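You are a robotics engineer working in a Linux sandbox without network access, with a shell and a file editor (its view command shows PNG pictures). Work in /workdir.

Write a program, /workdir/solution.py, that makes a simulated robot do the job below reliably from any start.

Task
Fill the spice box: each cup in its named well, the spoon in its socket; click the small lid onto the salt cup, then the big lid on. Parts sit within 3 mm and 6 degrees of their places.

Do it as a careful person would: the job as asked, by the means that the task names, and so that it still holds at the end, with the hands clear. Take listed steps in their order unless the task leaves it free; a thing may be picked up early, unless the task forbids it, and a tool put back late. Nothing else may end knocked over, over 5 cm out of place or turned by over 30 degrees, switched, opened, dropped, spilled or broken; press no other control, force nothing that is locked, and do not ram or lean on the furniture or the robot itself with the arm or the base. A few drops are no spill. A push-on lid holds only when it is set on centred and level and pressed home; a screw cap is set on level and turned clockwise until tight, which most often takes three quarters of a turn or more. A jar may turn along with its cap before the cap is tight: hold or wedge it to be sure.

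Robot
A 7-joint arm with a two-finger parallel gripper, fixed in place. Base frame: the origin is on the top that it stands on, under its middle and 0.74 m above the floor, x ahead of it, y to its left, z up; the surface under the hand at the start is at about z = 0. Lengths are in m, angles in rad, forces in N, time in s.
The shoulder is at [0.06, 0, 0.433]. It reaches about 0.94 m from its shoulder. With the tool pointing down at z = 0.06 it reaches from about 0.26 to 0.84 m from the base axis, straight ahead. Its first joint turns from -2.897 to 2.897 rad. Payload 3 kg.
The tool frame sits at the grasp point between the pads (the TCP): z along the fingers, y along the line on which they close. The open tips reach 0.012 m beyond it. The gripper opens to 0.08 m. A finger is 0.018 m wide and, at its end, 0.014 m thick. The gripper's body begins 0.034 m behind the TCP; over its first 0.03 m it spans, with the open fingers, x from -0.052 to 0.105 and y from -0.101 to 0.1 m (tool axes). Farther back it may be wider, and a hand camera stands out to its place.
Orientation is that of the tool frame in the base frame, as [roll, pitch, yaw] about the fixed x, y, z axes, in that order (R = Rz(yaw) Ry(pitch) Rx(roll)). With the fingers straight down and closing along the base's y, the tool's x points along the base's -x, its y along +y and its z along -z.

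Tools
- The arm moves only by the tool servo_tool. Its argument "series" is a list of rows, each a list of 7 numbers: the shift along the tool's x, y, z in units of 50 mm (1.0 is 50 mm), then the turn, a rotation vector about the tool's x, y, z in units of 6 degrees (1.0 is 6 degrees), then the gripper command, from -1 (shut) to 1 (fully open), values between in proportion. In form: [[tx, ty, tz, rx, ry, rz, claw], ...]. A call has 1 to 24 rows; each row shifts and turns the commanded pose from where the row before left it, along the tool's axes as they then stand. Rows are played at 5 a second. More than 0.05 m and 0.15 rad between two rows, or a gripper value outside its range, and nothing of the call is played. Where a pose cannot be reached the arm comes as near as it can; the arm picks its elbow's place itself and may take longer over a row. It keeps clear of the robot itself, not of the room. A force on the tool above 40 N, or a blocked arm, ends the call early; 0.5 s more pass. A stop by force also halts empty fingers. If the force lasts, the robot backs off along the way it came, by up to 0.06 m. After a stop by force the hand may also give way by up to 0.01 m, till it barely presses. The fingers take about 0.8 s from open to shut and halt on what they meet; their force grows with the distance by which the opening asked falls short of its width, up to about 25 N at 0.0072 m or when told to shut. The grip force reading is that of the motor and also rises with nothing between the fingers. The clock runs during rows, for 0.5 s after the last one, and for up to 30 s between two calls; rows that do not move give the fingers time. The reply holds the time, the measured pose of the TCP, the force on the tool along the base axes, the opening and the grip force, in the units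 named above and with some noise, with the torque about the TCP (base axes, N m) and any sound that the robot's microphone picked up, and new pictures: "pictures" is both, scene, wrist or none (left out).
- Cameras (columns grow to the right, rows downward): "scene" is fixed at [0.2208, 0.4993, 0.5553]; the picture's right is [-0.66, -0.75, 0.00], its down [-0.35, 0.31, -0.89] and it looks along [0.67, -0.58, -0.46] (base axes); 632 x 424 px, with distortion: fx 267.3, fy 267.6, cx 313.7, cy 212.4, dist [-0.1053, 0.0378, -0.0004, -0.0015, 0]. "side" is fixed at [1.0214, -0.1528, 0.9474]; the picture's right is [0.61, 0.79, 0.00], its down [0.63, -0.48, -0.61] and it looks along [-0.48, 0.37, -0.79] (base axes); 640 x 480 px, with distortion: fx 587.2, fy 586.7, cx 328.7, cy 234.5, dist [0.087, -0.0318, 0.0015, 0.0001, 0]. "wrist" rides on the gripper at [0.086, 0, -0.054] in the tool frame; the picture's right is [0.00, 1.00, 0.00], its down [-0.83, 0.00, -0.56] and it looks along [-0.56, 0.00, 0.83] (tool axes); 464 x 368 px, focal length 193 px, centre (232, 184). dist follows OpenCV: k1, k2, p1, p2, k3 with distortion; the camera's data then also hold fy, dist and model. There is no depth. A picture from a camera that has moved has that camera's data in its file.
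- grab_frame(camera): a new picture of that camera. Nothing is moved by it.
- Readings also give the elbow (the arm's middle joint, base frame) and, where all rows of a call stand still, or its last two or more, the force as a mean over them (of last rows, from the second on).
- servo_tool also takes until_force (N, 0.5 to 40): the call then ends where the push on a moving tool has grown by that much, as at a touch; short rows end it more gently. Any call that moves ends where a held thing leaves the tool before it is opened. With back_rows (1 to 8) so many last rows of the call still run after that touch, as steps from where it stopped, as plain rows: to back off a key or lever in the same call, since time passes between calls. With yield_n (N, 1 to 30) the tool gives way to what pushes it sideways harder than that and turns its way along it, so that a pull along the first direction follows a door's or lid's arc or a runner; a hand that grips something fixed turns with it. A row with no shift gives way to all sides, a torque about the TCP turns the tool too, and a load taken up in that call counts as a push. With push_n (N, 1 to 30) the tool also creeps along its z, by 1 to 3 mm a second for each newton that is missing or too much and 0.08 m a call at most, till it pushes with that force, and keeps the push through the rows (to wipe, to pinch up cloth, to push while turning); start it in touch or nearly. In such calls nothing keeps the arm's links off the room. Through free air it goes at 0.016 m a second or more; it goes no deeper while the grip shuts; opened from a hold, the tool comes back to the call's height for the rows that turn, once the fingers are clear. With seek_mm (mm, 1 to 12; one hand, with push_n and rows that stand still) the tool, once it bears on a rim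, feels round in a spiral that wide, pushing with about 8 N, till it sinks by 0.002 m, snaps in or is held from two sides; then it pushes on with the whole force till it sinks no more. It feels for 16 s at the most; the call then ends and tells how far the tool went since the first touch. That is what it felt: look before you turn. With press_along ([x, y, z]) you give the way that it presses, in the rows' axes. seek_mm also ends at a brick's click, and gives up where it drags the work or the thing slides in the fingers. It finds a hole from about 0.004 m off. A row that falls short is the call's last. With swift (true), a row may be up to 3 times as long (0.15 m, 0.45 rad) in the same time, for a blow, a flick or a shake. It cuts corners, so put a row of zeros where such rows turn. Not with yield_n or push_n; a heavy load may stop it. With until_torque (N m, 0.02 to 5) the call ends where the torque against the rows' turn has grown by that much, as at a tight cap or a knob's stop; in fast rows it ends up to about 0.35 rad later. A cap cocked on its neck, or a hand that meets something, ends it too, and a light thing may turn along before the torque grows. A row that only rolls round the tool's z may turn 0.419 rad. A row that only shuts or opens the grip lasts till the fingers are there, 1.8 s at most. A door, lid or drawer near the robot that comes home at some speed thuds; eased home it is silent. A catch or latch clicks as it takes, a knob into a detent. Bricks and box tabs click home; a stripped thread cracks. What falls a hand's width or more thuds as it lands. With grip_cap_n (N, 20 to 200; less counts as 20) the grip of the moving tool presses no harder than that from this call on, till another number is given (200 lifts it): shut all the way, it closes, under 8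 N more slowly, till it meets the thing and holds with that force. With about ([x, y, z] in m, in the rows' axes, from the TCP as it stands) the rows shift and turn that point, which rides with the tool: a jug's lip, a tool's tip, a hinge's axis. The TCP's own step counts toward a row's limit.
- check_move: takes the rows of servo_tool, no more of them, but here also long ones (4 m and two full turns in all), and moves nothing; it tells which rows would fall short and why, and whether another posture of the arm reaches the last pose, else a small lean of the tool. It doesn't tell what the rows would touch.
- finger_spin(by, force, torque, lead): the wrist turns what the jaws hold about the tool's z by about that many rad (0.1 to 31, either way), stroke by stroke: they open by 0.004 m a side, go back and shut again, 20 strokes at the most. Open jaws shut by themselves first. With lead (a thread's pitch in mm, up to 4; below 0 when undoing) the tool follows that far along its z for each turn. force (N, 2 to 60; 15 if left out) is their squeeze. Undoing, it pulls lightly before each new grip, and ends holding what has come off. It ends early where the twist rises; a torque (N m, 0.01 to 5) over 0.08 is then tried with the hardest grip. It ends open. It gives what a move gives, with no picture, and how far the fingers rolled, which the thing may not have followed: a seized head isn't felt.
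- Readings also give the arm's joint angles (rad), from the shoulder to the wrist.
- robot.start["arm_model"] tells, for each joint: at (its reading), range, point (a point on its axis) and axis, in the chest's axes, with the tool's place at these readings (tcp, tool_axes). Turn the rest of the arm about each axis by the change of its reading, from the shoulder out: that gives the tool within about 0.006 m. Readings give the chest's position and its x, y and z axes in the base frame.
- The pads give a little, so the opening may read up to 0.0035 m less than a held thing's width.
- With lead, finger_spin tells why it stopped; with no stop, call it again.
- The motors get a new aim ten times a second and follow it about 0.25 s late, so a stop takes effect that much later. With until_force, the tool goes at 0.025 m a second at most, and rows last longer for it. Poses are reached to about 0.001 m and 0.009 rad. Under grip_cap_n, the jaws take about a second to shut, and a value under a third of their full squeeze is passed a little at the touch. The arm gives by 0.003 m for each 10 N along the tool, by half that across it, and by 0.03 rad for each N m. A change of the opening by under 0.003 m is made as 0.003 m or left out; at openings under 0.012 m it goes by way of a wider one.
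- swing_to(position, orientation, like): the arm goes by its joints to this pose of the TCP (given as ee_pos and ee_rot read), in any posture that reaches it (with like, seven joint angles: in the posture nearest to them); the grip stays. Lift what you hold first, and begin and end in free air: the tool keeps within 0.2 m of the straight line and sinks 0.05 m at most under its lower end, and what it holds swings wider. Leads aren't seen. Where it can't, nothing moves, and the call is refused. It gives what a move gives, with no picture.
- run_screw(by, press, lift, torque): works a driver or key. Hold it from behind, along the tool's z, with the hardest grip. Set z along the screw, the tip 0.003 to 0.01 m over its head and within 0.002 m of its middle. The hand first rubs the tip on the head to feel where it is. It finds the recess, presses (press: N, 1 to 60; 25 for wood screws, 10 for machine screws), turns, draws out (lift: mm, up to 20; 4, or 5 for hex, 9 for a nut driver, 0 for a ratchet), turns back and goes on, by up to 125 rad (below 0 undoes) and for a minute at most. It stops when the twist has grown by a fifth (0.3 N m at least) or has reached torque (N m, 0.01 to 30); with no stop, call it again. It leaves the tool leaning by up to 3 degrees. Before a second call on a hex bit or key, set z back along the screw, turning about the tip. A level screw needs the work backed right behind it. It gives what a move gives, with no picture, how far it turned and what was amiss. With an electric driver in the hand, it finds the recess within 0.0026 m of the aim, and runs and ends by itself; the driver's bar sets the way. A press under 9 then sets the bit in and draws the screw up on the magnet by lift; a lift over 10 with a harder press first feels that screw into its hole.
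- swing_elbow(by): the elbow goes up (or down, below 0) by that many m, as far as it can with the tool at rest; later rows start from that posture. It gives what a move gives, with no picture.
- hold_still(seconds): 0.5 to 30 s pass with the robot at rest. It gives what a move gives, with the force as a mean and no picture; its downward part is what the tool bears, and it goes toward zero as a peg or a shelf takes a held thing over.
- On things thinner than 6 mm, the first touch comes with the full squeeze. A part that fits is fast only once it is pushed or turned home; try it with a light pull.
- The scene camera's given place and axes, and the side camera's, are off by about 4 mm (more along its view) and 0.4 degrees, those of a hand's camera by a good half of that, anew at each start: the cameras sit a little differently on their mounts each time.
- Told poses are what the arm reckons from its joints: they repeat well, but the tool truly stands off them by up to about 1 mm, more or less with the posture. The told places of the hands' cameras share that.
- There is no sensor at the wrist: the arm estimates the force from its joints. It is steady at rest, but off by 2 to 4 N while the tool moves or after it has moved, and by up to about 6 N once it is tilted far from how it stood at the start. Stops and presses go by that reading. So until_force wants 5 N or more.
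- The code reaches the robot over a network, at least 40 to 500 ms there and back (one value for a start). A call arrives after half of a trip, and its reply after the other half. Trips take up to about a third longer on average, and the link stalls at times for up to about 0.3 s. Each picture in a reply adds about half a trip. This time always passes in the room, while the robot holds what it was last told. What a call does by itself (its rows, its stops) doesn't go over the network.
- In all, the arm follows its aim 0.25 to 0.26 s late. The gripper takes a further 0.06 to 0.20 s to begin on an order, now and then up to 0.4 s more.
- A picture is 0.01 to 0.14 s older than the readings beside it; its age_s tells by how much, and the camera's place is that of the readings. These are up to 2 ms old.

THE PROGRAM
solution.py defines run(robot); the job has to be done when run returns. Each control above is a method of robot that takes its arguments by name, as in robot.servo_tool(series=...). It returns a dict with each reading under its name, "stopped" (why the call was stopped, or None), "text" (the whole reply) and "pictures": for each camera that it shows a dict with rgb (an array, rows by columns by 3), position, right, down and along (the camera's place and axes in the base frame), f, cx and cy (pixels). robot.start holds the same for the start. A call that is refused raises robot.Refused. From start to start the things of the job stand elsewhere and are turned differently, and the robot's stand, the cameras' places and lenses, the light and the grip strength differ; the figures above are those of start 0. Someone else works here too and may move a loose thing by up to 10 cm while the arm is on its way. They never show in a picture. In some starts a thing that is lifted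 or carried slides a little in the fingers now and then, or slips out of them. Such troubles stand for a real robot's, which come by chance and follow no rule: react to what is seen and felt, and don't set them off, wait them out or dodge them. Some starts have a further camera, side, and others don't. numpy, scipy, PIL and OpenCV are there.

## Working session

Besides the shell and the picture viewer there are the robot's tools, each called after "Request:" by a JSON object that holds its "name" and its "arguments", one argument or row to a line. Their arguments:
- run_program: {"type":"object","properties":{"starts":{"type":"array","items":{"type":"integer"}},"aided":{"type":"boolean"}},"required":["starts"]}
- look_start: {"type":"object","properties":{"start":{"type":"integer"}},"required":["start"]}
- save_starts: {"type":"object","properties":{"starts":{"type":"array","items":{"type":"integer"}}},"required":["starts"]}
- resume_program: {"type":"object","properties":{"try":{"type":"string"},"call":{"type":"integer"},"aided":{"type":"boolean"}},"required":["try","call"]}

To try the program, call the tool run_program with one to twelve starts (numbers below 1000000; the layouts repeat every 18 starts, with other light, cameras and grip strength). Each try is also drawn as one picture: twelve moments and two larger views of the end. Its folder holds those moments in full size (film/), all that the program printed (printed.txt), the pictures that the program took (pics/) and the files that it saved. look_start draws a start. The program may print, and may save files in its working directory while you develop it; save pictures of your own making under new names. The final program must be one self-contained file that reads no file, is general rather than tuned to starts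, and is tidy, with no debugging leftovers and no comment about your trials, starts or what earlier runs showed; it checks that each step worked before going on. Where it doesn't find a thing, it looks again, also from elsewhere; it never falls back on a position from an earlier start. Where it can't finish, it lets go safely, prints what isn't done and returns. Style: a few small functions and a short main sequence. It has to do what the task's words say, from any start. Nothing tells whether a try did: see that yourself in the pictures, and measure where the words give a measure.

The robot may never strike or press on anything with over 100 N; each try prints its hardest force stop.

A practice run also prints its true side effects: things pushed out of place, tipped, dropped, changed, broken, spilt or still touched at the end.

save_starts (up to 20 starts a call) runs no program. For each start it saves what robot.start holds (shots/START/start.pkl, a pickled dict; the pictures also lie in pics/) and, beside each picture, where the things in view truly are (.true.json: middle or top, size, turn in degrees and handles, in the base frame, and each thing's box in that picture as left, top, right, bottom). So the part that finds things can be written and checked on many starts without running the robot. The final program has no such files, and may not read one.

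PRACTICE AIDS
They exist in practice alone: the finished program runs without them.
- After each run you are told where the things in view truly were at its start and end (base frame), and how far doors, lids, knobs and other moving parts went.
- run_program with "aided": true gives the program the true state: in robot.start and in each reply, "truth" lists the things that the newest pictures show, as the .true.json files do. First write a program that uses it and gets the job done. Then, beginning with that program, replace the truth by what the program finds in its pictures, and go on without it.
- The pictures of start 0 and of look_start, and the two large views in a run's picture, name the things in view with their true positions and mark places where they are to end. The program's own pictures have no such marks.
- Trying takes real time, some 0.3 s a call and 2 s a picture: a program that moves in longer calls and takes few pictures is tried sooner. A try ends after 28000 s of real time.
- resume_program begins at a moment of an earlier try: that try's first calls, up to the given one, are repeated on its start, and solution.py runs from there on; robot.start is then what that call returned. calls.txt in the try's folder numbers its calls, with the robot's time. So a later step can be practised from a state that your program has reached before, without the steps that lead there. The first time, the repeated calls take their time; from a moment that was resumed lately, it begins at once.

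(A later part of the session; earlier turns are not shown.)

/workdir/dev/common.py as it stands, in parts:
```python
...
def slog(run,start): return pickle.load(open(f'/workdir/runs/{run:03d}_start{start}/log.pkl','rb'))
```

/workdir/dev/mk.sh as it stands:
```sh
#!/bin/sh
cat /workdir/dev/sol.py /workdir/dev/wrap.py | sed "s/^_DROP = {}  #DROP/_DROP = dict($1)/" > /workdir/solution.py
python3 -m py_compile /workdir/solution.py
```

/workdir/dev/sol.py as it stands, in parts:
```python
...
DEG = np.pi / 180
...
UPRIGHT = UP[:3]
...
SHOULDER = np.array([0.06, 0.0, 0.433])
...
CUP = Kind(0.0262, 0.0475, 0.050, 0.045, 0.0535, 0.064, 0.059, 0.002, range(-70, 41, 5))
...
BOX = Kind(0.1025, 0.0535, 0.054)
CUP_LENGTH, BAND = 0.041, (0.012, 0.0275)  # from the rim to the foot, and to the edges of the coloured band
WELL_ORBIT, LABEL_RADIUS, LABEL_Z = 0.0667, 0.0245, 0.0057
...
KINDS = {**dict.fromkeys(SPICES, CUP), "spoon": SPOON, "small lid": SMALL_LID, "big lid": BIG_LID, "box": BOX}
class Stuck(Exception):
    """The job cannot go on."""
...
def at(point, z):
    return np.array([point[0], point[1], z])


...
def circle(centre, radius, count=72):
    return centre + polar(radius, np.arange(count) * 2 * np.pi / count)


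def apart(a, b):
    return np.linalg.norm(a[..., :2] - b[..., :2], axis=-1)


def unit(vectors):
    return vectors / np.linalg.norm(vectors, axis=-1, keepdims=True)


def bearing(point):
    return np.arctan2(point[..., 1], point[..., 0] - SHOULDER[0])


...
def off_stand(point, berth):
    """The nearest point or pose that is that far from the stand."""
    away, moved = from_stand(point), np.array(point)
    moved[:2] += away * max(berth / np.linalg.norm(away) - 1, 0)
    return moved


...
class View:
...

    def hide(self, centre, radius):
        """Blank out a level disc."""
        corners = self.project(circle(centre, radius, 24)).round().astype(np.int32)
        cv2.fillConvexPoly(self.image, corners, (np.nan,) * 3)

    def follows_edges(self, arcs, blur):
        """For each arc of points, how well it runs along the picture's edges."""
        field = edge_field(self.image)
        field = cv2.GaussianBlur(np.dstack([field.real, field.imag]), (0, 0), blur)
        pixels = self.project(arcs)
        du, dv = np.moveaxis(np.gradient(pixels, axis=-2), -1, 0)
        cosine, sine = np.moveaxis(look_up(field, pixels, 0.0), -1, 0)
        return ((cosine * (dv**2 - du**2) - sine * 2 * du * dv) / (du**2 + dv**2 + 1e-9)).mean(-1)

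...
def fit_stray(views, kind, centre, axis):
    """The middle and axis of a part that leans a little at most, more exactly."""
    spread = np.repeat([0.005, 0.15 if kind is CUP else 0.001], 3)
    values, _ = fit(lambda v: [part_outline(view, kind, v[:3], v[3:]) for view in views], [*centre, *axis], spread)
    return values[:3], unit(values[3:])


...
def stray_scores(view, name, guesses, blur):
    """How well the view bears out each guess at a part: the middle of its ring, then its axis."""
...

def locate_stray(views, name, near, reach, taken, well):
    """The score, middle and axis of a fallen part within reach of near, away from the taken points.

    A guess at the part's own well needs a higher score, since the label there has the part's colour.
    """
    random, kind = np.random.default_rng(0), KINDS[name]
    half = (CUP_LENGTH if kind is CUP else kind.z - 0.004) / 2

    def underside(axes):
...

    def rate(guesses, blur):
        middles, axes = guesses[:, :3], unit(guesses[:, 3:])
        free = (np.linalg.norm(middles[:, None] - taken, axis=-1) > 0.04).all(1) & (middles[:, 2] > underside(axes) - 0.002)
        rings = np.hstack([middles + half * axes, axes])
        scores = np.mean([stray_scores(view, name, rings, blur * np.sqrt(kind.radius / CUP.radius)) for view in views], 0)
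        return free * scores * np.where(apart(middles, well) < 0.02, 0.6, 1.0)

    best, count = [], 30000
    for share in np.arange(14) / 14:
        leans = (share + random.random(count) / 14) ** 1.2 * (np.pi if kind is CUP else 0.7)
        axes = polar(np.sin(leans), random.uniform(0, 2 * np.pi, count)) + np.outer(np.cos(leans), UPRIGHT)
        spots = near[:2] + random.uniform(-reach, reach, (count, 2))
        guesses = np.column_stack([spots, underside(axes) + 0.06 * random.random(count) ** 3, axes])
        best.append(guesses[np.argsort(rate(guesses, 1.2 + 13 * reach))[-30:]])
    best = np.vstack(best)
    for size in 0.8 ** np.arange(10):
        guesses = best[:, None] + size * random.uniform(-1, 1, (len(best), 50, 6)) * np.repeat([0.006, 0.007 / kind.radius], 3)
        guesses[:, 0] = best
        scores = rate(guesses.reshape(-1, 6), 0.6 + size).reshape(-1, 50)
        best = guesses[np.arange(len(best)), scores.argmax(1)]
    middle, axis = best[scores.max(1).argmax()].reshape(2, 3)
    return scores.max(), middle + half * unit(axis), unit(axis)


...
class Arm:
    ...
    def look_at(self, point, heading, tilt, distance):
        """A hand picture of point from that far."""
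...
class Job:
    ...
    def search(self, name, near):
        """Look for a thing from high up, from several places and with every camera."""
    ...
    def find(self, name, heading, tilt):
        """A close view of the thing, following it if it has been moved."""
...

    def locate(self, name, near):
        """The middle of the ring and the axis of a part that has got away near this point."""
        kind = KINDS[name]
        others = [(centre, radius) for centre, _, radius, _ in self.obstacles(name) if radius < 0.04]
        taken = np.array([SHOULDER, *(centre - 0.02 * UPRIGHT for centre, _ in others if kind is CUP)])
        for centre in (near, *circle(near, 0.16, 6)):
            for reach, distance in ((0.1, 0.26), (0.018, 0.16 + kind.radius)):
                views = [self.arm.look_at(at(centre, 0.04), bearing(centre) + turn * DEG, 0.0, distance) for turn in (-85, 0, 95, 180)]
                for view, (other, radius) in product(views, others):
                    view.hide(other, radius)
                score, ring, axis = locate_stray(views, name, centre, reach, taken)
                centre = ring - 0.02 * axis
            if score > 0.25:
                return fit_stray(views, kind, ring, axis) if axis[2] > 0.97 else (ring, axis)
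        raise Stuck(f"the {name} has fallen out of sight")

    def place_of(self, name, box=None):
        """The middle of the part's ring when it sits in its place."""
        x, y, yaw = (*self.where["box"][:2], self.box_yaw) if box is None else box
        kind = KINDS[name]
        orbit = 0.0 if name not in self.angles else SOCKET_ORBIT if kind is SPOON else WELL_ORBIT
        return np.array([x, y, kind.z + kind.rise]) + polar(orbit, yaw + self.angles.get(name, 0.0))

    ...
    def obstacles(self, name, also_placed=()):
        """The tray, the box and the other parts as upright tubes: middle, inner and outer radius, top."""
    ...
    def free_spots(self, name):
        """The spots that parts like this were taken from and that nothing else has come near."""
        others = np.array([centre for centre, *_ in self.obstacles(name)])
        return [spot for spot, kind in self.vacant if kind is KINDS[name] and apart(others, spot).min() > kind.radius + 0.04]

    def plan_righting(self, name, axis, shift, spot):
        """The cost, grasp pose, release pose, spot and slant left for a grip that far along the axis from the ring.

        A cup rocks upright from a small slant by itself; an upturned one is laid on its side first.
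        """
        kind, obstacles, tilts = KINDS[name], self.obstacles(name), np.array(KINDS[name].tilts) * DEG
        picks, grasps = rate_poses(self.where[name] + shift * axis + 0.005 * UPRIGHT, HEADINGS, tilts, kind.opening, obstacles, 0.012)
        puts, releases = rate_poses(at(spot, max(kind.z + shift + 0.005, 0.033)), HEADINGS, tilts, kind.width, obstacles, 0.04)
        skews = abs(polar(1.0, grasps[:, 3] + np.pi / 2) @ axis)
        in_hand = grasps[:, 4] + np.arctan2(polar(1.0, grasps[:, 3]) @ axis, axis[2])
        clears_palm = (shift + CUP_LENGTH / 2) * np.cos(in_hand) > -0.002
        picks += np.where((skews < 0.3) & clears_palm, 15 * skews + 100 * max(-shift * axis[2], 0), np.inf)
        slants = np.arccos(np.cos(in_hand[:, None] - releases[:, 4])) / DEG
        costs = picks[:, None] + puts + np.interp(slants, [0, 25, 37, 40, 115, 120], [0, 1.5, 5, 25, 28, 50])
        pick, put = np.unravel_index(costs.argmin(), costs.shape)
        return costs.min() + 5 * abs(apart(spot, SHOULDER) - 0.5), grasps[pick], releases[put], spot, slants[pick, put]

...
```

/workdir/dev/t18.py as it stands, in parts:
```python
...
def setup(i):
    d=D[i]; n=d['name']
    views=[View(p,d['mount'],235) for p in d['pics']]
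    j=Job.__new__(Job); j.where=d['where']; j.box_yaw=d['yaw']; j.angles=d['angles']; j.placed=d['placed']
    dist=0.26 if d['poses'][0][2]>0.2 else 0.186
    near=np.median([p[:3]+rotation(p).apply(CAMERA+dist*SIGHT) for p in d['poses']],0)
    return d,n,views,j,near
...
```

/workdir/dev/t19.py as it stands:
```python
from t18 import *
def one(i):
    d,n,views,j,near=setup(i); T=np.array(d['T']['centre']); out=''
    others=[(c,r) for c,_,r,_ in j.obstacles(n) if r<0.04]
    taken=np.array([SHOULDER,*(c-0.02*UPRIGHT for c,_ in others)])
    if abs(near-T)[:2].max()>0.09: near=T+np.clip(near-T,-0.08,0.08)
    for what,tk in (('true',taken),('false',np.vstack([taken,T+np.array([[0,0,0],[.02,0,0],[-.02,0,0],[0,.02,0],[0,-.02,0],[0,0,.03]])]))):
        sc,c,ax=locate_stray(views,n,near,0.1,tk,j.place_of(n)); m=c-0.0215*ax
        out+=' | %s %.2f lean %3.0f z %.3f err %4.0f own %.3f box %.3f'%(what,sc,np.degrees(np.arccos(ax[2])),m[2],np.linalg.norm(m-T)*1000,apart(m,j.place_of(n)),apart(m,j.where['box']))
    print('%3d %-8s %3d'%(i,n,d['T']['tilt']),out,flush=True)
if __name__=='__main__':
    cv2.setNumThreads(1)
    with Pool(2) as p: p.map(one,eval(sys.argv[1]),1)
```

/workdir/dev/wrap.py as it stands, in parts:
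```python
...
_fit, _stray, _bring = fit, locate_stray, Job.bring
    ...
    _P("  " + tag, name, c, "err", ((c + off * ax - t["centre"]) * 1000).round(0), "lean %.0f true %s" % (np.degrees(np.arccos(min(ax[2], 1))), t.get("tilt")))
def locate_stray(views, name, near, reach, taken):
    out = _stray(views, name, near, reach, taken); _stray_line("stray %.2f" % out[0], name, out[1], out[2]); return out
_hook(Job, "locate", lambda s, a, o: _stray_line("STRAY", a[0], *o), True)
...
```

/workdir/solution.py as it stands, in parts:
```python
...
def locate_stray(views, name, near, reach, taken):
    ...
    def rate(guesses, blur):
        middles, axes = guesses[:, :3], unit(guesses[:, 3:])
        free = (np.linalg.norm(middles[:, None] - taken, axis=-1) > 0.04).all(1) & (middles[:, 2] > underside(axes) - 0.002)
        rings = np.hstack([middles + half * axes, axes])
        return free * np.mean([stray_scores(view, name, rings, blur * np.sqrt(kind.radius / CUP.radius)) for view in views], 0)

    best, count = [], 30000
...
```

```bash
cd /workdir/dev; python3 - <<'EOF'
s=open('sol.py').read()
a=s.index('def locate_stray('); b=s.index('    best, count = [], 30000')
s=s[:a]+'''def locate_stray(views, name, near, reach, taken, box):
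    """The score, middle and axis of a fallen part within reach of near, away from the taken points."""
    random, kind = np.random.default_rng(0), KINDS[name]
    half = (CUP_LENGTH if kind is CUP else kind.z - 0.004) / 2

    def underside(axes):
        return kind.radius * np.hypot(axes[:, 0], axes[:, 1]) + half * abs(axes[:, 2])

    def rate(guesses, blur):
        middles, axes = guesses[:, :3], unit(guesses[:, 3:])
        floor = np.where(apart(middles, box) < BOX.radius, LABEL_Z, -0.002)
        free = (np.linalg.norm(middles[:, None] - taken, axis=-1) > 0.04).all(1) & (middles[:, 2] > floor + underside(axes))
        rings = np.hstack([middles + half * axes, axes])
        scores = np.mean([stray_scores(view, name, rings, blur * np.sqrt(kind.radius / CUP.radius)) for view in views], 0)
        return free * scores * (1 - 0.35 * np.maximum(axes[:, 2], 0) ** 2)  # an upright part shows more of its edges

'''+s[b:]
open('sol.py','w').write(s)
s=open('t19.py').read()
s=s.replace('''    others=[(c,r) for c,_,r,_ in j.obstacles(n) if r<0.04]
    taken=np.array([SHOULDER,*(c-0.02*UPRIGHT for c,_ in others)])
''','''    taken=np.array([SHOULDER,*(at(c,top-0.022) for c,_,r,top in j.obstacles(n) if 0.02<r<0.04)])
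''').replace('tk,j.place_of(n))','tk,j.where["box"])')
open('t19.py','w').write(s)
EOF
export OMP_NUM_THREADS=1 OPENBLAS_NUM_THREADS=1; time python3 t19.py "[121,147,163,39,51,59,65,67,69,71,111,149,151,7,9,11,13,14,21,27,29,33,47,53,75,85,95,101,105,115,123,127,133,137]"
```

```text
147 mustard    0  | true 0.42 lean 174 z 0.070 err    2 own 0.103 box 0.043 | false 0.26 lean  36 z 0.037 err  102 own 0.007 box 0.060
121 chilli    90  | true 0.34 lean  90 z 0.026 err    4 own 0.153 box 0.217 | false 0.22 lean 169 z 0.032 err  154 own 0.003 box 0.068
163 fennel    92  | true 0.33 lean  91 z 0.033 err    1 own 0.119 box 0.174 | false 0.23 lean 156 z 0.043 err  112 own 0.007 box 0.073
 39 lentils   56  | true 0.46 lean  58 z 0.040 err    2 own 0.065 box 0.070 | false 0.22 lean 176 z 0.029 err   64 own 0.004 box 0.068
 51 cumin     45  | true 0.40 lean 132 z 0.040 err    2 own 0.066 box 0.067 | false 0.22 lean 167 z 0.033 err   66 own 0.063 box 0.004
 59 turmeric  92  | true 0.36 lean  94 z 0.044 err    1 own 0.128 box 0.068 | false 0.23 lean 134 z 0.040 err  119 own 0.009 box 0.058
 67 mustard   36  | true 0.46 lean  40 z 0.056 err    2 own 0.116 box 0.060 | false 0.24 lean  38 z 0.037 err  115 own 0.004 box 0.063
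 65 mustard   28  | true 0.46 lean 147 z 0.068 err    1 own 0.107 box 0.051 | false 0.26 lean  33 z 0.037 err  105 own 0.007 box 0.060
 69 mustard   51  | true 0.44 lean  54 z 0.048 err    2 own 0.122 box 0.067 | false 0.26 lean  88 z 0.046 err   60 own 0.100 box 0.080
 71 turmeric  88  | true 0.37 lean  87 z 0.043 err    1 own 0.129 box 0.069 | false 0.23 lean 178 z 0.028 err   88 own 0.066 box 0.064
149 turmeric   0  | true 0.40 lean 175 z 0.070 err   56 own 0.097 box 0.030 | false 0.38 lean 175 z 0.073 err   59 own 0.096 box 0.029
111 lentils   73  | true 0.43 lean  73 z 0.037 err    1 own 0.066 box 0.066 | false 0.23 lean 162 z 0.035 err   62 own 0.004 box 0.065
151 mustard    0  | true 0.45 lean 174 z 0.072 err    1 own 0.085 box 0.030 | false 0.22 lean  24 z 0.034 err   93 own 0.003 box 0.065
  7 salt      77  | true 0.41 lean  78 z 0.037 err    2 own 0.282 box 0.282 | false 0.27 lean 177 z 0.067 err  124 own 0.213 box 0.213
  9 lentils   59  | true 0.50 lean  63 z 0.036 err    2 own 0.154 box 0.190 | false 0.27 lean 175 z 0.030 err  207 own 0.055 box 0.062
 11 salt      25  | true 0.39 lean 155 z 0.034 err    2 own 0.290 box 0.290 | false 0.32 lean  62 z 0.038 err  225 own 0.076 box 0.076
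 13 salt       0  | true 0.33 lean 180 z 0.073 err    3 own 0.344 box 0.344 | false 0.29 lean  48 z 0.062 err  138 own 0.229 box 0.229
 14 salt      72  | true 0.39 lean  71 z 0.040 err    2 own 0.346 box 0.346 | false 0.29 lean 176 z 0.065 err  150 own 0.239 box 0.239
 21 lentils   14  | true 0.44 lean 163 z 0.031 err    1 own 0.129 box 0.179 | false 0.21 lean 159 z 0.035 err  117 own 0.013 box 0.073
 27 chilli   165  | true 0.40 lean 163 z 0.032 err    2 own 0.198 box 0.232 | false 0.17 lean 177 z 0.029 err  155 own 0.075 box 0.079
 29 salt      20  | true 0.40 lean 159 z 0.034 err    2 own 0.282 box 0.282 | false 0.37 lean 166 z 0.033 err   83 own 0.232 box 0.232
 33 mustard   31  | true 0.47 lean 146 z 0.038 err    2 own 0.228 box 0.204 | false 0.36 lean 161 z 0.031 err  105 own 0.279 box 0.231
 47 fennel    35  | true 0.45 lean 143 z 0.037 err    1 own 0.116 box 0.182 | false 0.23 lean  40 z 0.040 err  113 own 0.006 box 0.068
 53 salt      90  | true 0.33 lean  90 z 0.027 err    2 own 0.159 box 0.159 | false 0.26 lean  72 z 0.037 err  172 own 0.062 box 0.062
 75 salt      90  | true 0.39 lean  88 z 0.027 err    1 own 0.143 box 0.143 | false 0.26 lean 115 z 0.040 err   79 own 0.072 box 0.072
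 85 cumin     21  | true 0.43 lean  24 z 0.029 err    1 own 0.153 box 0.149 | false 0.25 lean  56 z 0.038 err  145 own 0.008 box 0.065
 95 lentils   11  | true 0.44 lean 165 z 0.033 err    2 own 0.136 box 0.186 | false 0.21 lean 151 z 0.038 err  123 own 0.013 box 0.077
101 chilli    92  | true 0.36 lean  88 z 0.032 err    1 own 0.193 box 0.229 | false 0.17 lean 179 z 0.028 err  153 own 0.072 box 0.078
105 salt      90  | true 0.39 lean  88 z 0.031 err    1 own 0.267 box 0.267 | false 0.20 lean 107 z 0.054 err   93 own 0.252 box 0.252
115 fennel    61  | true 0.40 lean  62 z 0.037 err    1 own 0.069 box 0.134 | false 0.22 lean 161 z 0.035 err   70 own 0.002 box 0.067
123 salt      25  | true 0.43 lean 154 z 0.034 err    1 own 0.296 box 0.296 | false 0.22 lean  67 z 0.064 err   53 own 0.260 box 0.260
127 mustard   23  | true 0.44 lean  26 z 0.031 err    3 own 0.295 box 0.247 | false 0.23 lean  86 z 0.028 err  125 own 0.274 box 0.210
133 salt       0  | true 0.37 lean 173 z 0.031 err    3 own 0.000 box 0.000 | false 0.25 lean 168 z 0.032 err   61 own 0.061 box 0.061
137 chilli     0  | true 0.42 lean 177 z 0.076 err    0 own 0.044 box 0.103 | false 0.19 lean 170 z 0.032 err   82 own 0.064 box 0.065
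real	7m2.253s
user	11m59.937s
sys	1m48.431s
```

```bash
cd /workdir/dev; python3 - <<'EOF'
s=open('sol.py').read()
old='''        scores = np.mean([stray_scores(view, name, rings, blur * np.sqrt(kind.radius / CUP.radius)) for view in views], 0)
        return free * scores * (1 - 0.35 * np.maximum(axes[:, 2], 0) ** 2)  # an upright part shows more of its edges
'''
assert old in s
s=s.replace(old,'''        return free * np.mean([stray_scores(view, name, rings, blur * np.sqrt(kind.radius / CUP.radius)) for view in views], 0)
''')
old='''    middle, axis = best[scores.max(1).argmax()].reshape(2, 3)
    return scores.max(), middle + half * unit(axis), unit(axis)
'''
assert old in s
s=s.replace(old,'''    scores, middles, axes = scores.max(1), best[:, :3], unit(best[:, 3:])
    fair = scores * (1 - np.where(axes[:, 2] > 0, 0.35, 0.15) * axes[:, 2] ** 2)  # level rings are easily mistaken for it
    winner = np.argmax(scores * (apart(middles, middles[fair.argmax()]) < 0.01))
    return fair.max(), middles[winner] + half * axes[winner], axes[winner]
''')
open('sol.py','w').write(s)
EOF
export OMP_NUM_THREADS=1 OPENBLAS_NUM_THREADS=1; time python3 t19.py "[121,147,163,39,51,59,65,67,69,71,111,149,151,7,9,11,13,14,21,27,29,33,47,53,75,85,95,101,105,115,123,127,133,137]"
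```

```text
121 chilli    90  | true 0.34 lean  90 z 0.026 err    4 own 0.153 box 0.217 | false 0.21 lean  12 z 0.030 err  154 own 0.003 box 0.069
147 mustard    0  | true 0.42 lean   4 z 0.069 err    3 own 0.103 box 0.043 | false 0.26 lean  35 z 0.037 err  102 own 0.007 box 0.060
163 fennel    92  | true 0.33 lean  91 z 0.032 err    1 own 0.119 box 0.174 | false 0.22 lean  23 z 0.034 err  112 own 0.007 box 0.070
 39 lentils   56  | true 0.46 lean  58 z 0.040 err    2 own 0.065 box 0.070 | false 0.21 lean   3 z 0.027 err   65 own 0.004 box 0.068
 51 cumin     45  | true 0.39 lean  47 z 0.038 err    2 own 0.066 box 0.069 | false 0.20 lean  19 z 0.033 err   63 own 0.003 box 0.064
 59 turmeric  92  | true 0.36 lean  94 z 0.044 err    1 own 0.128 box 0.068 | false 0.23 lean  46 z 0.038 err  120 own 0.007 box 0.060
 65 mustard   28  | true 0.45 lean  32 z 0.066 err    2 own 0.107 box 0.050 | false 0.26 lean   1 z 0.026 err  108 own 0.008 box 0.060
 67 mustard   36  | true 0.46 lean  34 z 0.055 err    3 own 0.116 box 0.060 | false 0.24 lean  12 z 0.032 err  114 own 0.007 box 0.062
 69 mustard   51  | true 0.44 lean  53 z 0.049 err    2 own 0.122 box 0.067 | false 0.26 lean  88 z 0.046 err   60 own 0.100 box 0.080
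 71 turmeric  88  | true 0.37 lean  87 z 0.043 err    1 own 0.129 box 0.069 | false 0.21 lean  38 z 0.038 err  123 own 0.006 box 0.060
111 lentils   73  | true 0.43 lean  73 z 0.037 err    1 own 0.066 box 0.066 | false 0.21 lean   1 z 0.026 err   64 own 0.004 box 0.067
149 turmeric   0  | true 0.34 lean 175 z 0.070 err   56 own 0.097 box 0.030 | false 0.32 lean 175 z 0.073 err   59 own 0.096 box 0.029
151 mustard    0  | true 0.42 lean   3 z 0.068 err    4 own 0.086 box 0.030 | false 0.22 lean  24 z 0.034 err   93 own 0.002 box 0.065
  7 salt      77  | true 0.40 lean  77 z 0.035 err    1 own 0.282 box 0.282 | false 0.26 lean  45 z 0.064 err  120 own 0.213 box 0.213
  9 lentils   59  | true 0.50 lean  61 z 0.036 err    1 own 0.153 box 0.190 | false 0.25 lean   5 z 0.027 err  152 own 0.002 box 0.069
 11 salt      25  | true 0.34 lean  24 z 0.033 err    2 own 0.289 box 0.289 | false 0.31 lean   9 z 0.030 err  223 own 0.072 box 0.072
 13 salt       0  | true 0.28 lean   2 z 0.069 err    2 own 0.344 box 0.344 | false 0.29 lean  47 z 0.062 err  138 own 0.229 box 0.229
 14 salt      72  | true 0.39 lean  71 z 0.043 err    2 own 0.345 box 0.345 | false 0.27 lean  43 z 0.063 err  147 own 0.240 box 0.240
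 21 lentils   14  | true 0.44 lean  17 z 0.032 err    2 own 0.128 box 0.178 | false 0.19 lean  22 z 0.034 err  117 own 0.013 box 0.072
 27 chilli   165  | true 0.34 lean 163 z 0.032 err    2 own 0.198 box 0.232 | false 0.15 lean 177 z 0.029 err  155 own 0.075 box 0.079
 29 salt      20  | true 0.39 lean  18 z 0.032 err    2 own 0.282 box 0.282 | false 0.36 lean  16 z 0.029 err   90 own 0.230 box 0.230
 33 mustard   31  | true 0.46 lean  32 z 0.036 err    2 own 0.228 box 0.203 | false 0.32 lean  18 z 0.030 err  106 own 0.280 box 0.232
 47 fennel    35  | true 0.44 lean  36 z 0.036 err    1 own 0.115 box 0.181 | false 0.23 lean  38 z 0.038 err  114 own 0.006 box 0.068
 53 salt      90  | true 0.33 lean   2 z 0.020 err    8 own 0.160 box 0.160 | false 0.26 lean  42 z 0.038 err  171 own 0.062 box 0.062
 75 salt      90  | true 0.39 lean  88 z 0.027 err    1 own 0.143 box 0.143 | false 0.25 lean  22 z 0.038 err   77 own 0.074 box 0.074
 85 cumin     21  | true 0.43 lean  12 z 0.027 err    5 own 0.149 box 0.147 | false 0.25 lean  23 z 0.034 err  143 own 0.010 box 0.065
 95 lentils   11  | true 0.44 lean  15 z 0.030 err    1 own 0.135 box 0.185 | false 0.19 lean  30 z 0.036 err  124 own 0.012 box 0.077
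101 chilli    92  | true 0.36 lean  87 z 0.031 err    1 own 0.193 box 0.229 | false 0.14 lean 179 z 0.028 err  153 own 0.072 box 0.078
105 salt      90  | true 0.39 lean  88 z 0.031 err    1 own 0.267 box 0.267 | false 0.20 lean  31 z 0.043 err   88 own 0.254 box 0.254
115 fennel    61  | true 0.40 lean  61 z 0.037 err    1 own 0.070 box 0.135 | false 0.21 lean   3 z 0.026 err   68 own 0.004 box 0.070
123 salt      25  | true 0.42 lean  24 z 0.032 err    3 own 0.295 box 0.295 | false 0.21 lean  67 z 0.059 err   54 own 0.257 box 0.257
127 mustard   23  | true 0.44 lean  23 z 0.030 err    4 own 0.294 box 0.247 | false 0.24 lean  87 z 0.028 err  126 own 0.274 box 0.210
133 salt       0  | true 0.36 lean   7 z 0.029 err    1 own 0.000 box 0.000 | false 0.24 lean  10 z 0.029 err   63 own 0.062 box 0.062
137 chilli     0  | true 0.40 lean   5 z 0.075 err    1 own 0.044 box 0.103 | false 0.16 lean 170 z 0.032 err   82 own 0.064 box 0.065
real	6m58.114s
user	11m55.178s
sys	1m45.807s
```

```bash
cd /workdir/dev; python3 - <<'EOF'
s=open('sol.py').read()
old='''    winner = np.argmax(scores * (apart(middles, middles[fair.argmax()]) < 0.01))
'''
s=s.replace(old,'''    lead = fair.argmax()
    winner = np.argmax(scores * (apart(middles, middles[lead]) < 0.01) * (abs(axes @ axes[lead]) > 0.85))
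''')
s=s.replace('''  # level rings are easily mistaken for it
''','''  # any level ring looks a little like the part
''')
a=s.index('    def locate(self, name, near):'); b=s.index('    def place_of(')
s=s[:a]+'''    def locate(self, name, near):
        """The middle of the ring and the axis of a part that has got away near this point."""
        kind, finds = KINDS[name], []
        others = [at(centre, top - 0.022) for centre, _, radius, top in self.obstacles(name) if kind is CUP and 0.02 < radius < 0.04]
        for centre in (near, *circle(near, 0.16, 6)):
            for reach, distance in ((0.1, 0.26), (0.018, 0.16 + kind.radius)):
                views = [self.arm.look_at(at(centre, 0.04), bearing(centre) + turn * DEG, 0.0, distance) for turn in (-85, 0, 95, 180)]
                score, ring, axis = locate_stray(views, name, centre, reach, np.array([SHOULDER, *others]), self.where["box"])
                centre = ring - 0.02 * axis
            finds.append((score, *(fit_stray(views, kind, ring, axis) if axis[2] > 0.97 else (ring, axis))))
            if score > 0.31 + 0.01 * self.misses:
                break
        score, ring, axis = max(finds, key=lambda find: find[0])
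        if score < 0.24:
            raise Stuck(f"the {name} has fallen out of sight")
        return ring, axis

'''+s[b:]
a=s.index('    def hide(self, centre, radius):'); b=s.index('    def follows_edges(')
s=s[:a]+s[b:]
open('sol.py','w').write(s)
w=open('wrap.py').read()
w=w.replace('''def locate_stray(views, name, near, reach, taken):
    out = _stray(views, name, near, reach, taken);''','''def locate_stray(views, name, *a):
    out = _stray(views, name, *a);''')
open('wrap.py','w').write(w)
EOF
head -30 ../runs/025_start5/dbg.txt | cut -c1-200
python3 - <<'EOF'
import sys; sys.path.insert(0,'/workdir/dev')
from t18 import *
d,n,views,j,near=setup(144)
j.where=dict(j.where); 
L=slog(25,5); spot=[e for e in L if e.get('where') and 'measure_part turmeric' in e['tag']][-1]['where']['turmeric']
spot=[e for e in L if e.get('where') and 'seat turmeric' in e['tag'] or e.get('where') and 'measure_part turmeric' in e['tag']][0]['where']['turmeric']
print(spot, {k:round(float(apart(v,spot)),4) for k,v in j.where.items()})
j.where[n]=np.array([0.2585,0.4378,0.0495]); j.vacant=[(off_stand(spot,0.046),CUP)]; j.misses=0
print(j.vacant,j.free_spots(n))
for sh in (-0.005,-0.02,-0.036): print(j.plan_righting(n,UPRIGHT,sh,j.vacant[0][0]))
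EOF
```

```text
  23.8 mount [-0.72 -2.18 -2.  ] [-0.18  0.05 -0.07] err [0.  0.1]
  34.0 SURVEY {'turmeric': 95, 'mustard': 155, 'lentils': 215, 'fennel': 275, 'chilli': 335, 'cumin': 35, 'spoon': 185}
  40.6 PART turmeric [0.2669 0.2796 0.0474] err [-0.1 -0.4] sup 1.00
  49.2   pick ok [0.2669 0.2796 0.0449] h+16 t+0 r0.348 off [-0.2  0.   0.5] q [ 0.4  0.5  0.3  2.6 -1.4  0.1  0.8]
  49.2   FORCED drop at row 7 of 13
  52.0   resync [0.2758 0.4511 0.1267] h+17 t-0 r0.500 [ 0.4  0.6  0.7  2.3 -0.9  0.5  0.3]
  58.8   box ok [0.254 0.505] 34.72 err [-0. -0.] sup 0.86
  58.8   fullbox
  77.8   stray 0.61 turmeric [0.2593 0.4394 0.0454] err [ 0. -2. -4.] lean 9 true 0
 129.8   stray 0.65 turmeric [0.2583 0.4374 0.0459] err [ 1.  0. -3.] lean 5 true 0
 129.8   STRAY turmeric [0.2594 0.438  0.0491] err [ 0. -0. -0.] lean 0 true 0
 129.8   STUCK the turmeric is out of the hand's reach
 169.1   resync [0.3061 0.1917 0.1516] h-63 t-0 r0.312 [ 0.2  0.1  0.3  2.9 -0.5  0.1  1.5]
 170.8 PART lentils [0.2671 0.1948 0.0474] err [ 0.1 -0.2] sup 1.00
 179.1   pick ok [0.2671 0.1948 0.0449] h-69 t+0 r0.284 off [0.1 0.  2.2] q [ 0.9  0.4 -0.3  2.9 -0.6 -0.2  1.7]
 183.3   box ok [0.2534 0.5046] 34.62 err [-0.6 -0.4] sup 0.56
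 187.8     poke ok [0.7 0.4 0.2]
 190.6   seat ok [0.1991 0.467  0.047 ] h-49 t+0 r0.487
 193.5   box ok [0.2534 0.5046] 34.65 err [-0.6 -0.4] sup 0.71
 193.5   in_place ok sup 0.97 [0.198, 0.467, 0.028] 0
 199.7 PART cumin [0.3628 0.1949 0.0474] err [-0.2 -0.1] sup 1.00
 208.1   MOVED cumin cup [0.363, 0.195, 0.026] [0.36, 0.206, 0.026]
 208.1   STOP stopped in row 6: the held thing left the tool; the commanded pose is now the measured one [0.363, 0.195, 0.0896]
 208.1   resync [0.363  0.195  0.0896] h-13 t+0 r0.360 [ 0.4  0.5 -0.   2.7 -0.8 -0.   0.9]
 230.1   stray 0.65 cumin [0.3607 0.2054 0.0461] err [ 0. -0. -1.] lean 1 true 0
 284.0   stray 0.68 cumin [0.3596 0.2056 0.0442] err [ 0.  1. -3.] lean 3 true 0
 284.0   STRAY cumin [0.3602 0.2063 0.0469] err [ 0.  0. -1.] lean 0 true 0
 284.0   RESCUED cumin False
 321.9 PART cumin [0.3603 0.2061 0.0468] err [0.3 0.1] sup 1.00
 330.2   pick ok [0.3603 0.2061 0.0443] h+5 t+0 r0.364 off [0.4 0.  2.8] q [ 0.6  0.4 -0.   2.7 -0.2 -0.   0.1]
[0.2668 0.282  0.0475] {'box': 0.2233, 'big lid': 0.508, 'salt': 0.1966, 'turmeric': 0.0025, 'mustard': 0.2731, 'lentils': 0.0859, 'fennel': 0.255, 'chilli': 0.1718, 'cumin': 0.1293, 'small lid': 0.0982, 'spoon': 0.0537}
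[(array([0.2668, 0.282 , 0.0475]), Kind(radius=0.0262, z=0.0475, top=0.05, grip_z=0.045, width=0.0535, opening=0.064, release=0.059, rise=0.002, tilts=range(-70, 41, 5), knob=None))] []
(np.float64(1.2938716491453373), array([0.2585, 0.4378, 0.0495, 1.5708, 0.    ]), array([0.2668, 0.282 , 0.0475, 1.2217, 0.    ]), array([0.2668, 0.282 , 0.0475]), np.float64(0.0))
(np.float64(4.967691710365421), array([0.2585, 0.4378, 0.0345, 1.4835, 0.    ]), array([0.2668, 0.282 , 0.033 , 1.2217, 0.    ]), array([0.2668, 0.282 , 0.0475]), np.float64(0.0))
(np.float64(inf), array([ 0.2585,  0.4378,  0.0185,  0.    , -1.2217]), array([ 0.2668,  0.282 ,  0.033 ,  0.    , -1.2217]), array([0.2668, 0.282 , 0.0475]), np.float64(0.0))
```

```bash
cd /workdir/dev; python3 - <<'EOF'
s=open('sol.py').read()
old=s[s.index('        others = np.array([centre for centre, *_ in self.obstacles(name)])'):s.index('    def plan_righting(')]
s=s.replace(old,'''        _, *others = self.obstacles(name)
        spots = [spot for spot, kind in self.vacant if kind is KINDS[name]]
        return [spot for spot in spots if all(apart(spot, centre) - radius > KINDS[name].radius + 0.008 for centre, _, radius, _ in others)]

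''')
open('sol.py','w').write(s)
EOF
./mk.sh "**{'small lid':1,'big lid':0.6}"; grep -n "^_DROP" ../solution.py; grep -l "spoon" ../runs/*/dbg.txt | xargs grep -E "STOP.*held" | wc -l; python3 - <<'EOF'
import glob,re,collections
C=collections.Counter(); n=0
for f in sorted(glob.glob('/workdir/runs/*/dbg.txt')):
    L=open(f).read().splitlines(); part=None; forced=False
    if not any('SURVEY' in l for l in L): continue
    n+=1
    for k,l in enumerate(L):
        m=re.search(r'PART (\w+(?: lid)?)',l)
        if m: part=m.group(1); forced=False; picked=False
        if 'pick ok' in l: picked=True
        if 'FORCED' in l: forced=True
        if 'held thing left' in l and not forced:
            print(f.split('/')[3],part,'carry' if picked else 'lift',l[-26:]); C[part if part in('spoon','small lid','big lid') else 'cup']+=1
print(n,C)
EOF
```

```text
1039:_DROP = dict(**{'small lid':1,'big lid':0.6})
22
010_start10 salt carry e [0.5602, 0.1566, 0.1926]
011_start2 salt carry e [0.5296, 0.3045, 0.1045]
011_start3 salt carry e [0.3523, 0.0395, 0.1161]
011_start3 chilli carry  [0.5149, -0.0561, 0.1701]
012_start13 fennel carry e [0.7162, 0.3076, 0.1248]
015_start13 mustard carry one [0.68, 0.3682, 0.1247]
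015_start14 big lid carry  [0.8061, -0.2483, 0.1238]
015_start14 big lid carry ne [0.77, -0.2448, 0.1256]
016_start15 salt carry e [0.3708, 0.2791, 0.1256]
017_start5 cumin carry e [0.3741, 0.2503, 0.1247]
017_start5 salt carry ne [0.378, 0.1843, 0.1243]
018_start27 cumin lift  [0.3766, -0.0642, 0.0776]
018_start32 cumin carry  [0.4765, -0.3384, 0.1245]
022_start35 cumin lift  [-0.013, -0.3593, 0.0897]
025_start44 turmeric carry e [0.4225, 0.0249, 0.1265]
025_start5 cumin lift one [0.363, 0.195, 0.0896]
025_start5 fennel lift e [0.3628, 0.1072, 0.0903]
025_start5 chilli lift e [0.2726, 0.1119, 0.0898]
025_start5 fennel lift e [0.3642, 0.1084, 0.0935]
025_start5 fennel lift e [0.3687, 0.1188, 0.0793]
58 Counter({'cup': 18, 'big lid': 2})
```

Request:
{"name": "run_program", "arguments": {
  "starts": [1,6,9,16],
  "aided": true
}}

```text
start 1: the program ran to its end; ended at 3638 s after 1265 calls; force stops 0; side effects: none; picture: runs/026_start1/film.png
truly, at the start (base frame, m): spice box middle [0.28, 0.496, 0.027], turned 80.0 degrees; salt cup middle [0.363, 0.11, 0.026], turned 90.0 degrees; turmeric cup middle [0.267, 0.28, 0.026], turned 90.0 degrees; mustard cup middle [0.363, 0.025, 0.026], turned 90.0 degrees; lentils cup middle [0.267, 0.195, 0.026], turned 90.0 degrees; fennel cup middle [0.267, 0.025, 0.026], turned 90.0 degrees; chilli cup middle [0.267, 0.11, 0.026], turned 90.0 degrees; cumin cup middle [0.363, 0.195, 0.026], turned 90.0 degrees; spice spoon middle [0.315, 0.33, 0.032], turned 90.0 degrees; small lid middle [0.365, 0.28, 0.015], turned 90.0 degrees; big lid middle [0.276, 0.784, 0.024], turned 92.0 degrees
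truly, at the end (base frame, m): spice box middle [0.28, 0.496, 0.027], turned 80.0 degrees; salt cup middle [0.28, 0.495, 0.028], turned 135.0 degrees; turmeric cup middle [0.291, 0.562, 0.028], turned 100.0 degrees; mustard cup middle [0.229, 0.538, 0.028], turned 159.0 degrees; lentils cup middle [0.216, 0.473, 0.028], turned 95.0 degrees; fennel cup middle [0.268, 0.43, 0.028], turned 156.0 degrees; chilli cup middle [0.331, 0.454, 0.028], turned 155.0 degrees; cumin cup middle [0.343, 0.52, 0.028], turned 119.0 degrees; spice spoon middle [0.195, 0.51, 0.034], turned 80.0 degrees; small lid middle [0.359, 0.328, 0.02], turned 92.0 degrees; big lid middle [0.276, 0.784, 0.024], turned 92.0 degrees; blue tray middle [0.315, 0.165, 0.014], turned 90.0 degrees
Stopped: the small lid does not go into its place. Not in place: small lid, big lid.

start 6: the program ran to its end; ended at 2093 s after 657 calls; force stops 0; side effects: none; picture: runs/026_start6/film.png
truly, at the start (base frame, m): spice box middle [0.548, 0.282, 0.027], turned 50.0 degrees; salt cup middle [0.334, -0.037, 0.026], turned 45.0 degrees; turmeric cup middle [0.387, 0.151, 0.026], turned 45.0 degrees; mustard cup middle [0.274, -0.098, 0.026], turned 45.0 degrees; lentils cup middle [0.327, 0.091, 0.026], turned 45.0 degrees; fennel cup middle [0.206, -0.03, 0.026], turned 45.0 degrees; chilli cup middle [0.267, 0.03, 0.026], turned 45.0 degrees; cumin cup middle [0.395, 0.023, 0.026], turned 45.0 degrees; spice spoon middle [0.456, 0.152, 0.032], turned 45.0 degrees; small lid middle [0.456, 0.081, 0.015], turned 45.0 degrees; big lid middle [0.782, 0.448, 0.024], turned 36.0 degrees; blue tray middle [0.339, 0.035, 0.014], turned 45.0 degrees
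truly, at the end (base frame, m): spice box middle [0.548, 0.282, 0.027], turned 50.0 degrees; salt cup middle [0.549, 0.283, 0.028], turned 85.0 degrees; turmeric cup middle [0.592, 0.334, 0.028], turned 48.0 degrees; mustard cup middle [0.525, 0.345, 0.028], turned 55.0 degrees; lentils cup middle [0.482, 0.294, 0.028], turned 61.0 degrees; fennel cup middle [0.505, 0.231, 0.028], turned -75.0 degrees; chilli cup middle [0.571, 0.219, 0.028], turned 135.0 degrees; cumin cup middle [0.614, 0.271, 0.028], turned 65.0 degrees; spice spoon middle [0.483, 0.338, 0.034], turned 51.0 degrees; small lid middle [0.493, 0.115, 0.015], turned -90.0 degrees; big lid middle [0.782, 0.448, 0.024], turned 36.0 degrees; blue tray middle [0.34, 0.035, 0.014], turned 45.0 degrees
Stopped: the small lid is out of the hand's reach. Not in place: small lid, big lid.

start 9: the program ran to its end; ended at 2203 s after 731 calls; force stops 0; side effects: none; picture: runs/026_start9/film.png
truly, at the start (base frame, m): spice box middle [0.541, 0.244, 0.027], turned 51.0 degrees; salt cup middle [0.312, -0.117, 0.026], turned 39.0 degrees; turmeric cup middle [0.385, 0.064, 0.026], turned 39.0 degrees; mustard cup middle [0.245, -0.17, 0.026], turned 39.0 degrees; lentils cup middle [0.318, 0.011, 0.026], turned 39.0 degrees; fennel cup middle [0.185, -0.095, 0.026], turned 39.0 degrees; chilli cup middle [0.252, -0.042, 0.026], turned 39.0 degrees; cumin cup middle [0.378, -0.064, 0.026], turned 39.0 degrees; spice spoon middle [0.454, 0.058, 0.032], turned 39.0 degrees; small lid middle [0.446, -0.013, 0.015], turned 39.0 degrees; big lid middle [0.728, 0.422, 0.024], turned 45.0 degrees; blue tray middle [0.325, -0.045, 0.014], turned 39.0 degrees
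truly, at the end (base frame, m): spice box middle [0.54, 0.243, 0.027], turned 51.0 degrees; salt cup middle [0.54, 0.242, 0.028], turned 87.0 degrees; turmeric cup middle [0.583, 0.294, 0.028], turned 58.0 degrees; mustard cup middle [0.516, 0.305, 0.028], turned 125.0 degrees; lentils cup middle [0.474, 0.252, 0.028], turned 71.0 degrees; fennel cup middle [0.498, 0.19, 0.028], turned 66.0 degrees; chilli cup middle [0.565, 0.18, 0.028], turned 131.0 degrees; cumin cup middle [0.606, 0.232, 0.028], turned 74.0 degrees; spice spoon middle [0.474, 0.297, 0.034], turned 53.0 degrees; small lid middle [0.551, 0.09, 0.011], turned -179.0 degrees; big lid middle [0.728, 0.422, 0.024], turned 45.0 degrees
Stopped: the small lid is out of the hand's reach. Not in place: small lid, big lid.

start 16: the program ran to its end; ended at 486 s after 240 calls; force stops 0; side effects: none; picture: runs/026_start16/film.png
truly, at the start (base frame, m): spice box middle [0.544, 0.225, 0.027], turned 38.0 degrees; salt cup middle [0.324, -0.12, 0.026], turned 47.0 degrees; turmeric cup middle [0.371, 0.07, 0.026], turned 47.0 degrees; mustard cup middle [0.266, -0.182, 0.026], turned 47.0 degrees; lentils cup middle [0.312, 0.008, 0.026], turned 47.0 degrees; fennel cup middle [0.196, -0.116, 0.026], turned 47.0 degrees; chilli cup middle [0.254, -0.054, 0.026], turned 47.0 degrees; cumin cup middle [0.382, -0.058, 0.026], turned 47.0 degrees; spice spoon middle [0.44, 0.074, 0.032], turned 47.0 degrees; small lid middle [0.442, 0.003, 0.015], turned 47.0 degrees; big lid middle [0.753, 0.406, 0.024], turned 43.0 degrees; blue tray middle [0.327, -0.047, 0.014], turned 47.0 degrees
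truly, at the end (base frame, m): spice box middle [0.545, 0.225, 0.027], turned 38.0 degrees; salt cup middle [0.544, 0.225, 0.028], turned 96.0 degrees; turmeric cup middle [0.597, 0.265, 0.028], turned 60.0 degrees; mustard cup middle [0.535, 0.291, 0.028], turned 121.0 degrees; lentils cup middle [0.482, 0.25, 0.028], turned 76.0 degrees; fennel cup middle [0.492, 0.184, 0.028], turned 93.0 degrees; chilli cup middle [0.554, 0.158, 0.028], turned 116.0 degrees; cumin cup middle [0.607, 0.2, 0.028], turned 76.0 degrees; spice spoon middle [0.492, 0.293, 0.034], turned 38.0 degrees; small lid middle [0.544, 0.225, 0.053], turned 46.0 degrees; big lid middle [0.545, 0.225, 0.068], turned 37.0 degrees; blue tray middle [0.327, -0.047, 0.014], turned 47.0 degrees
```

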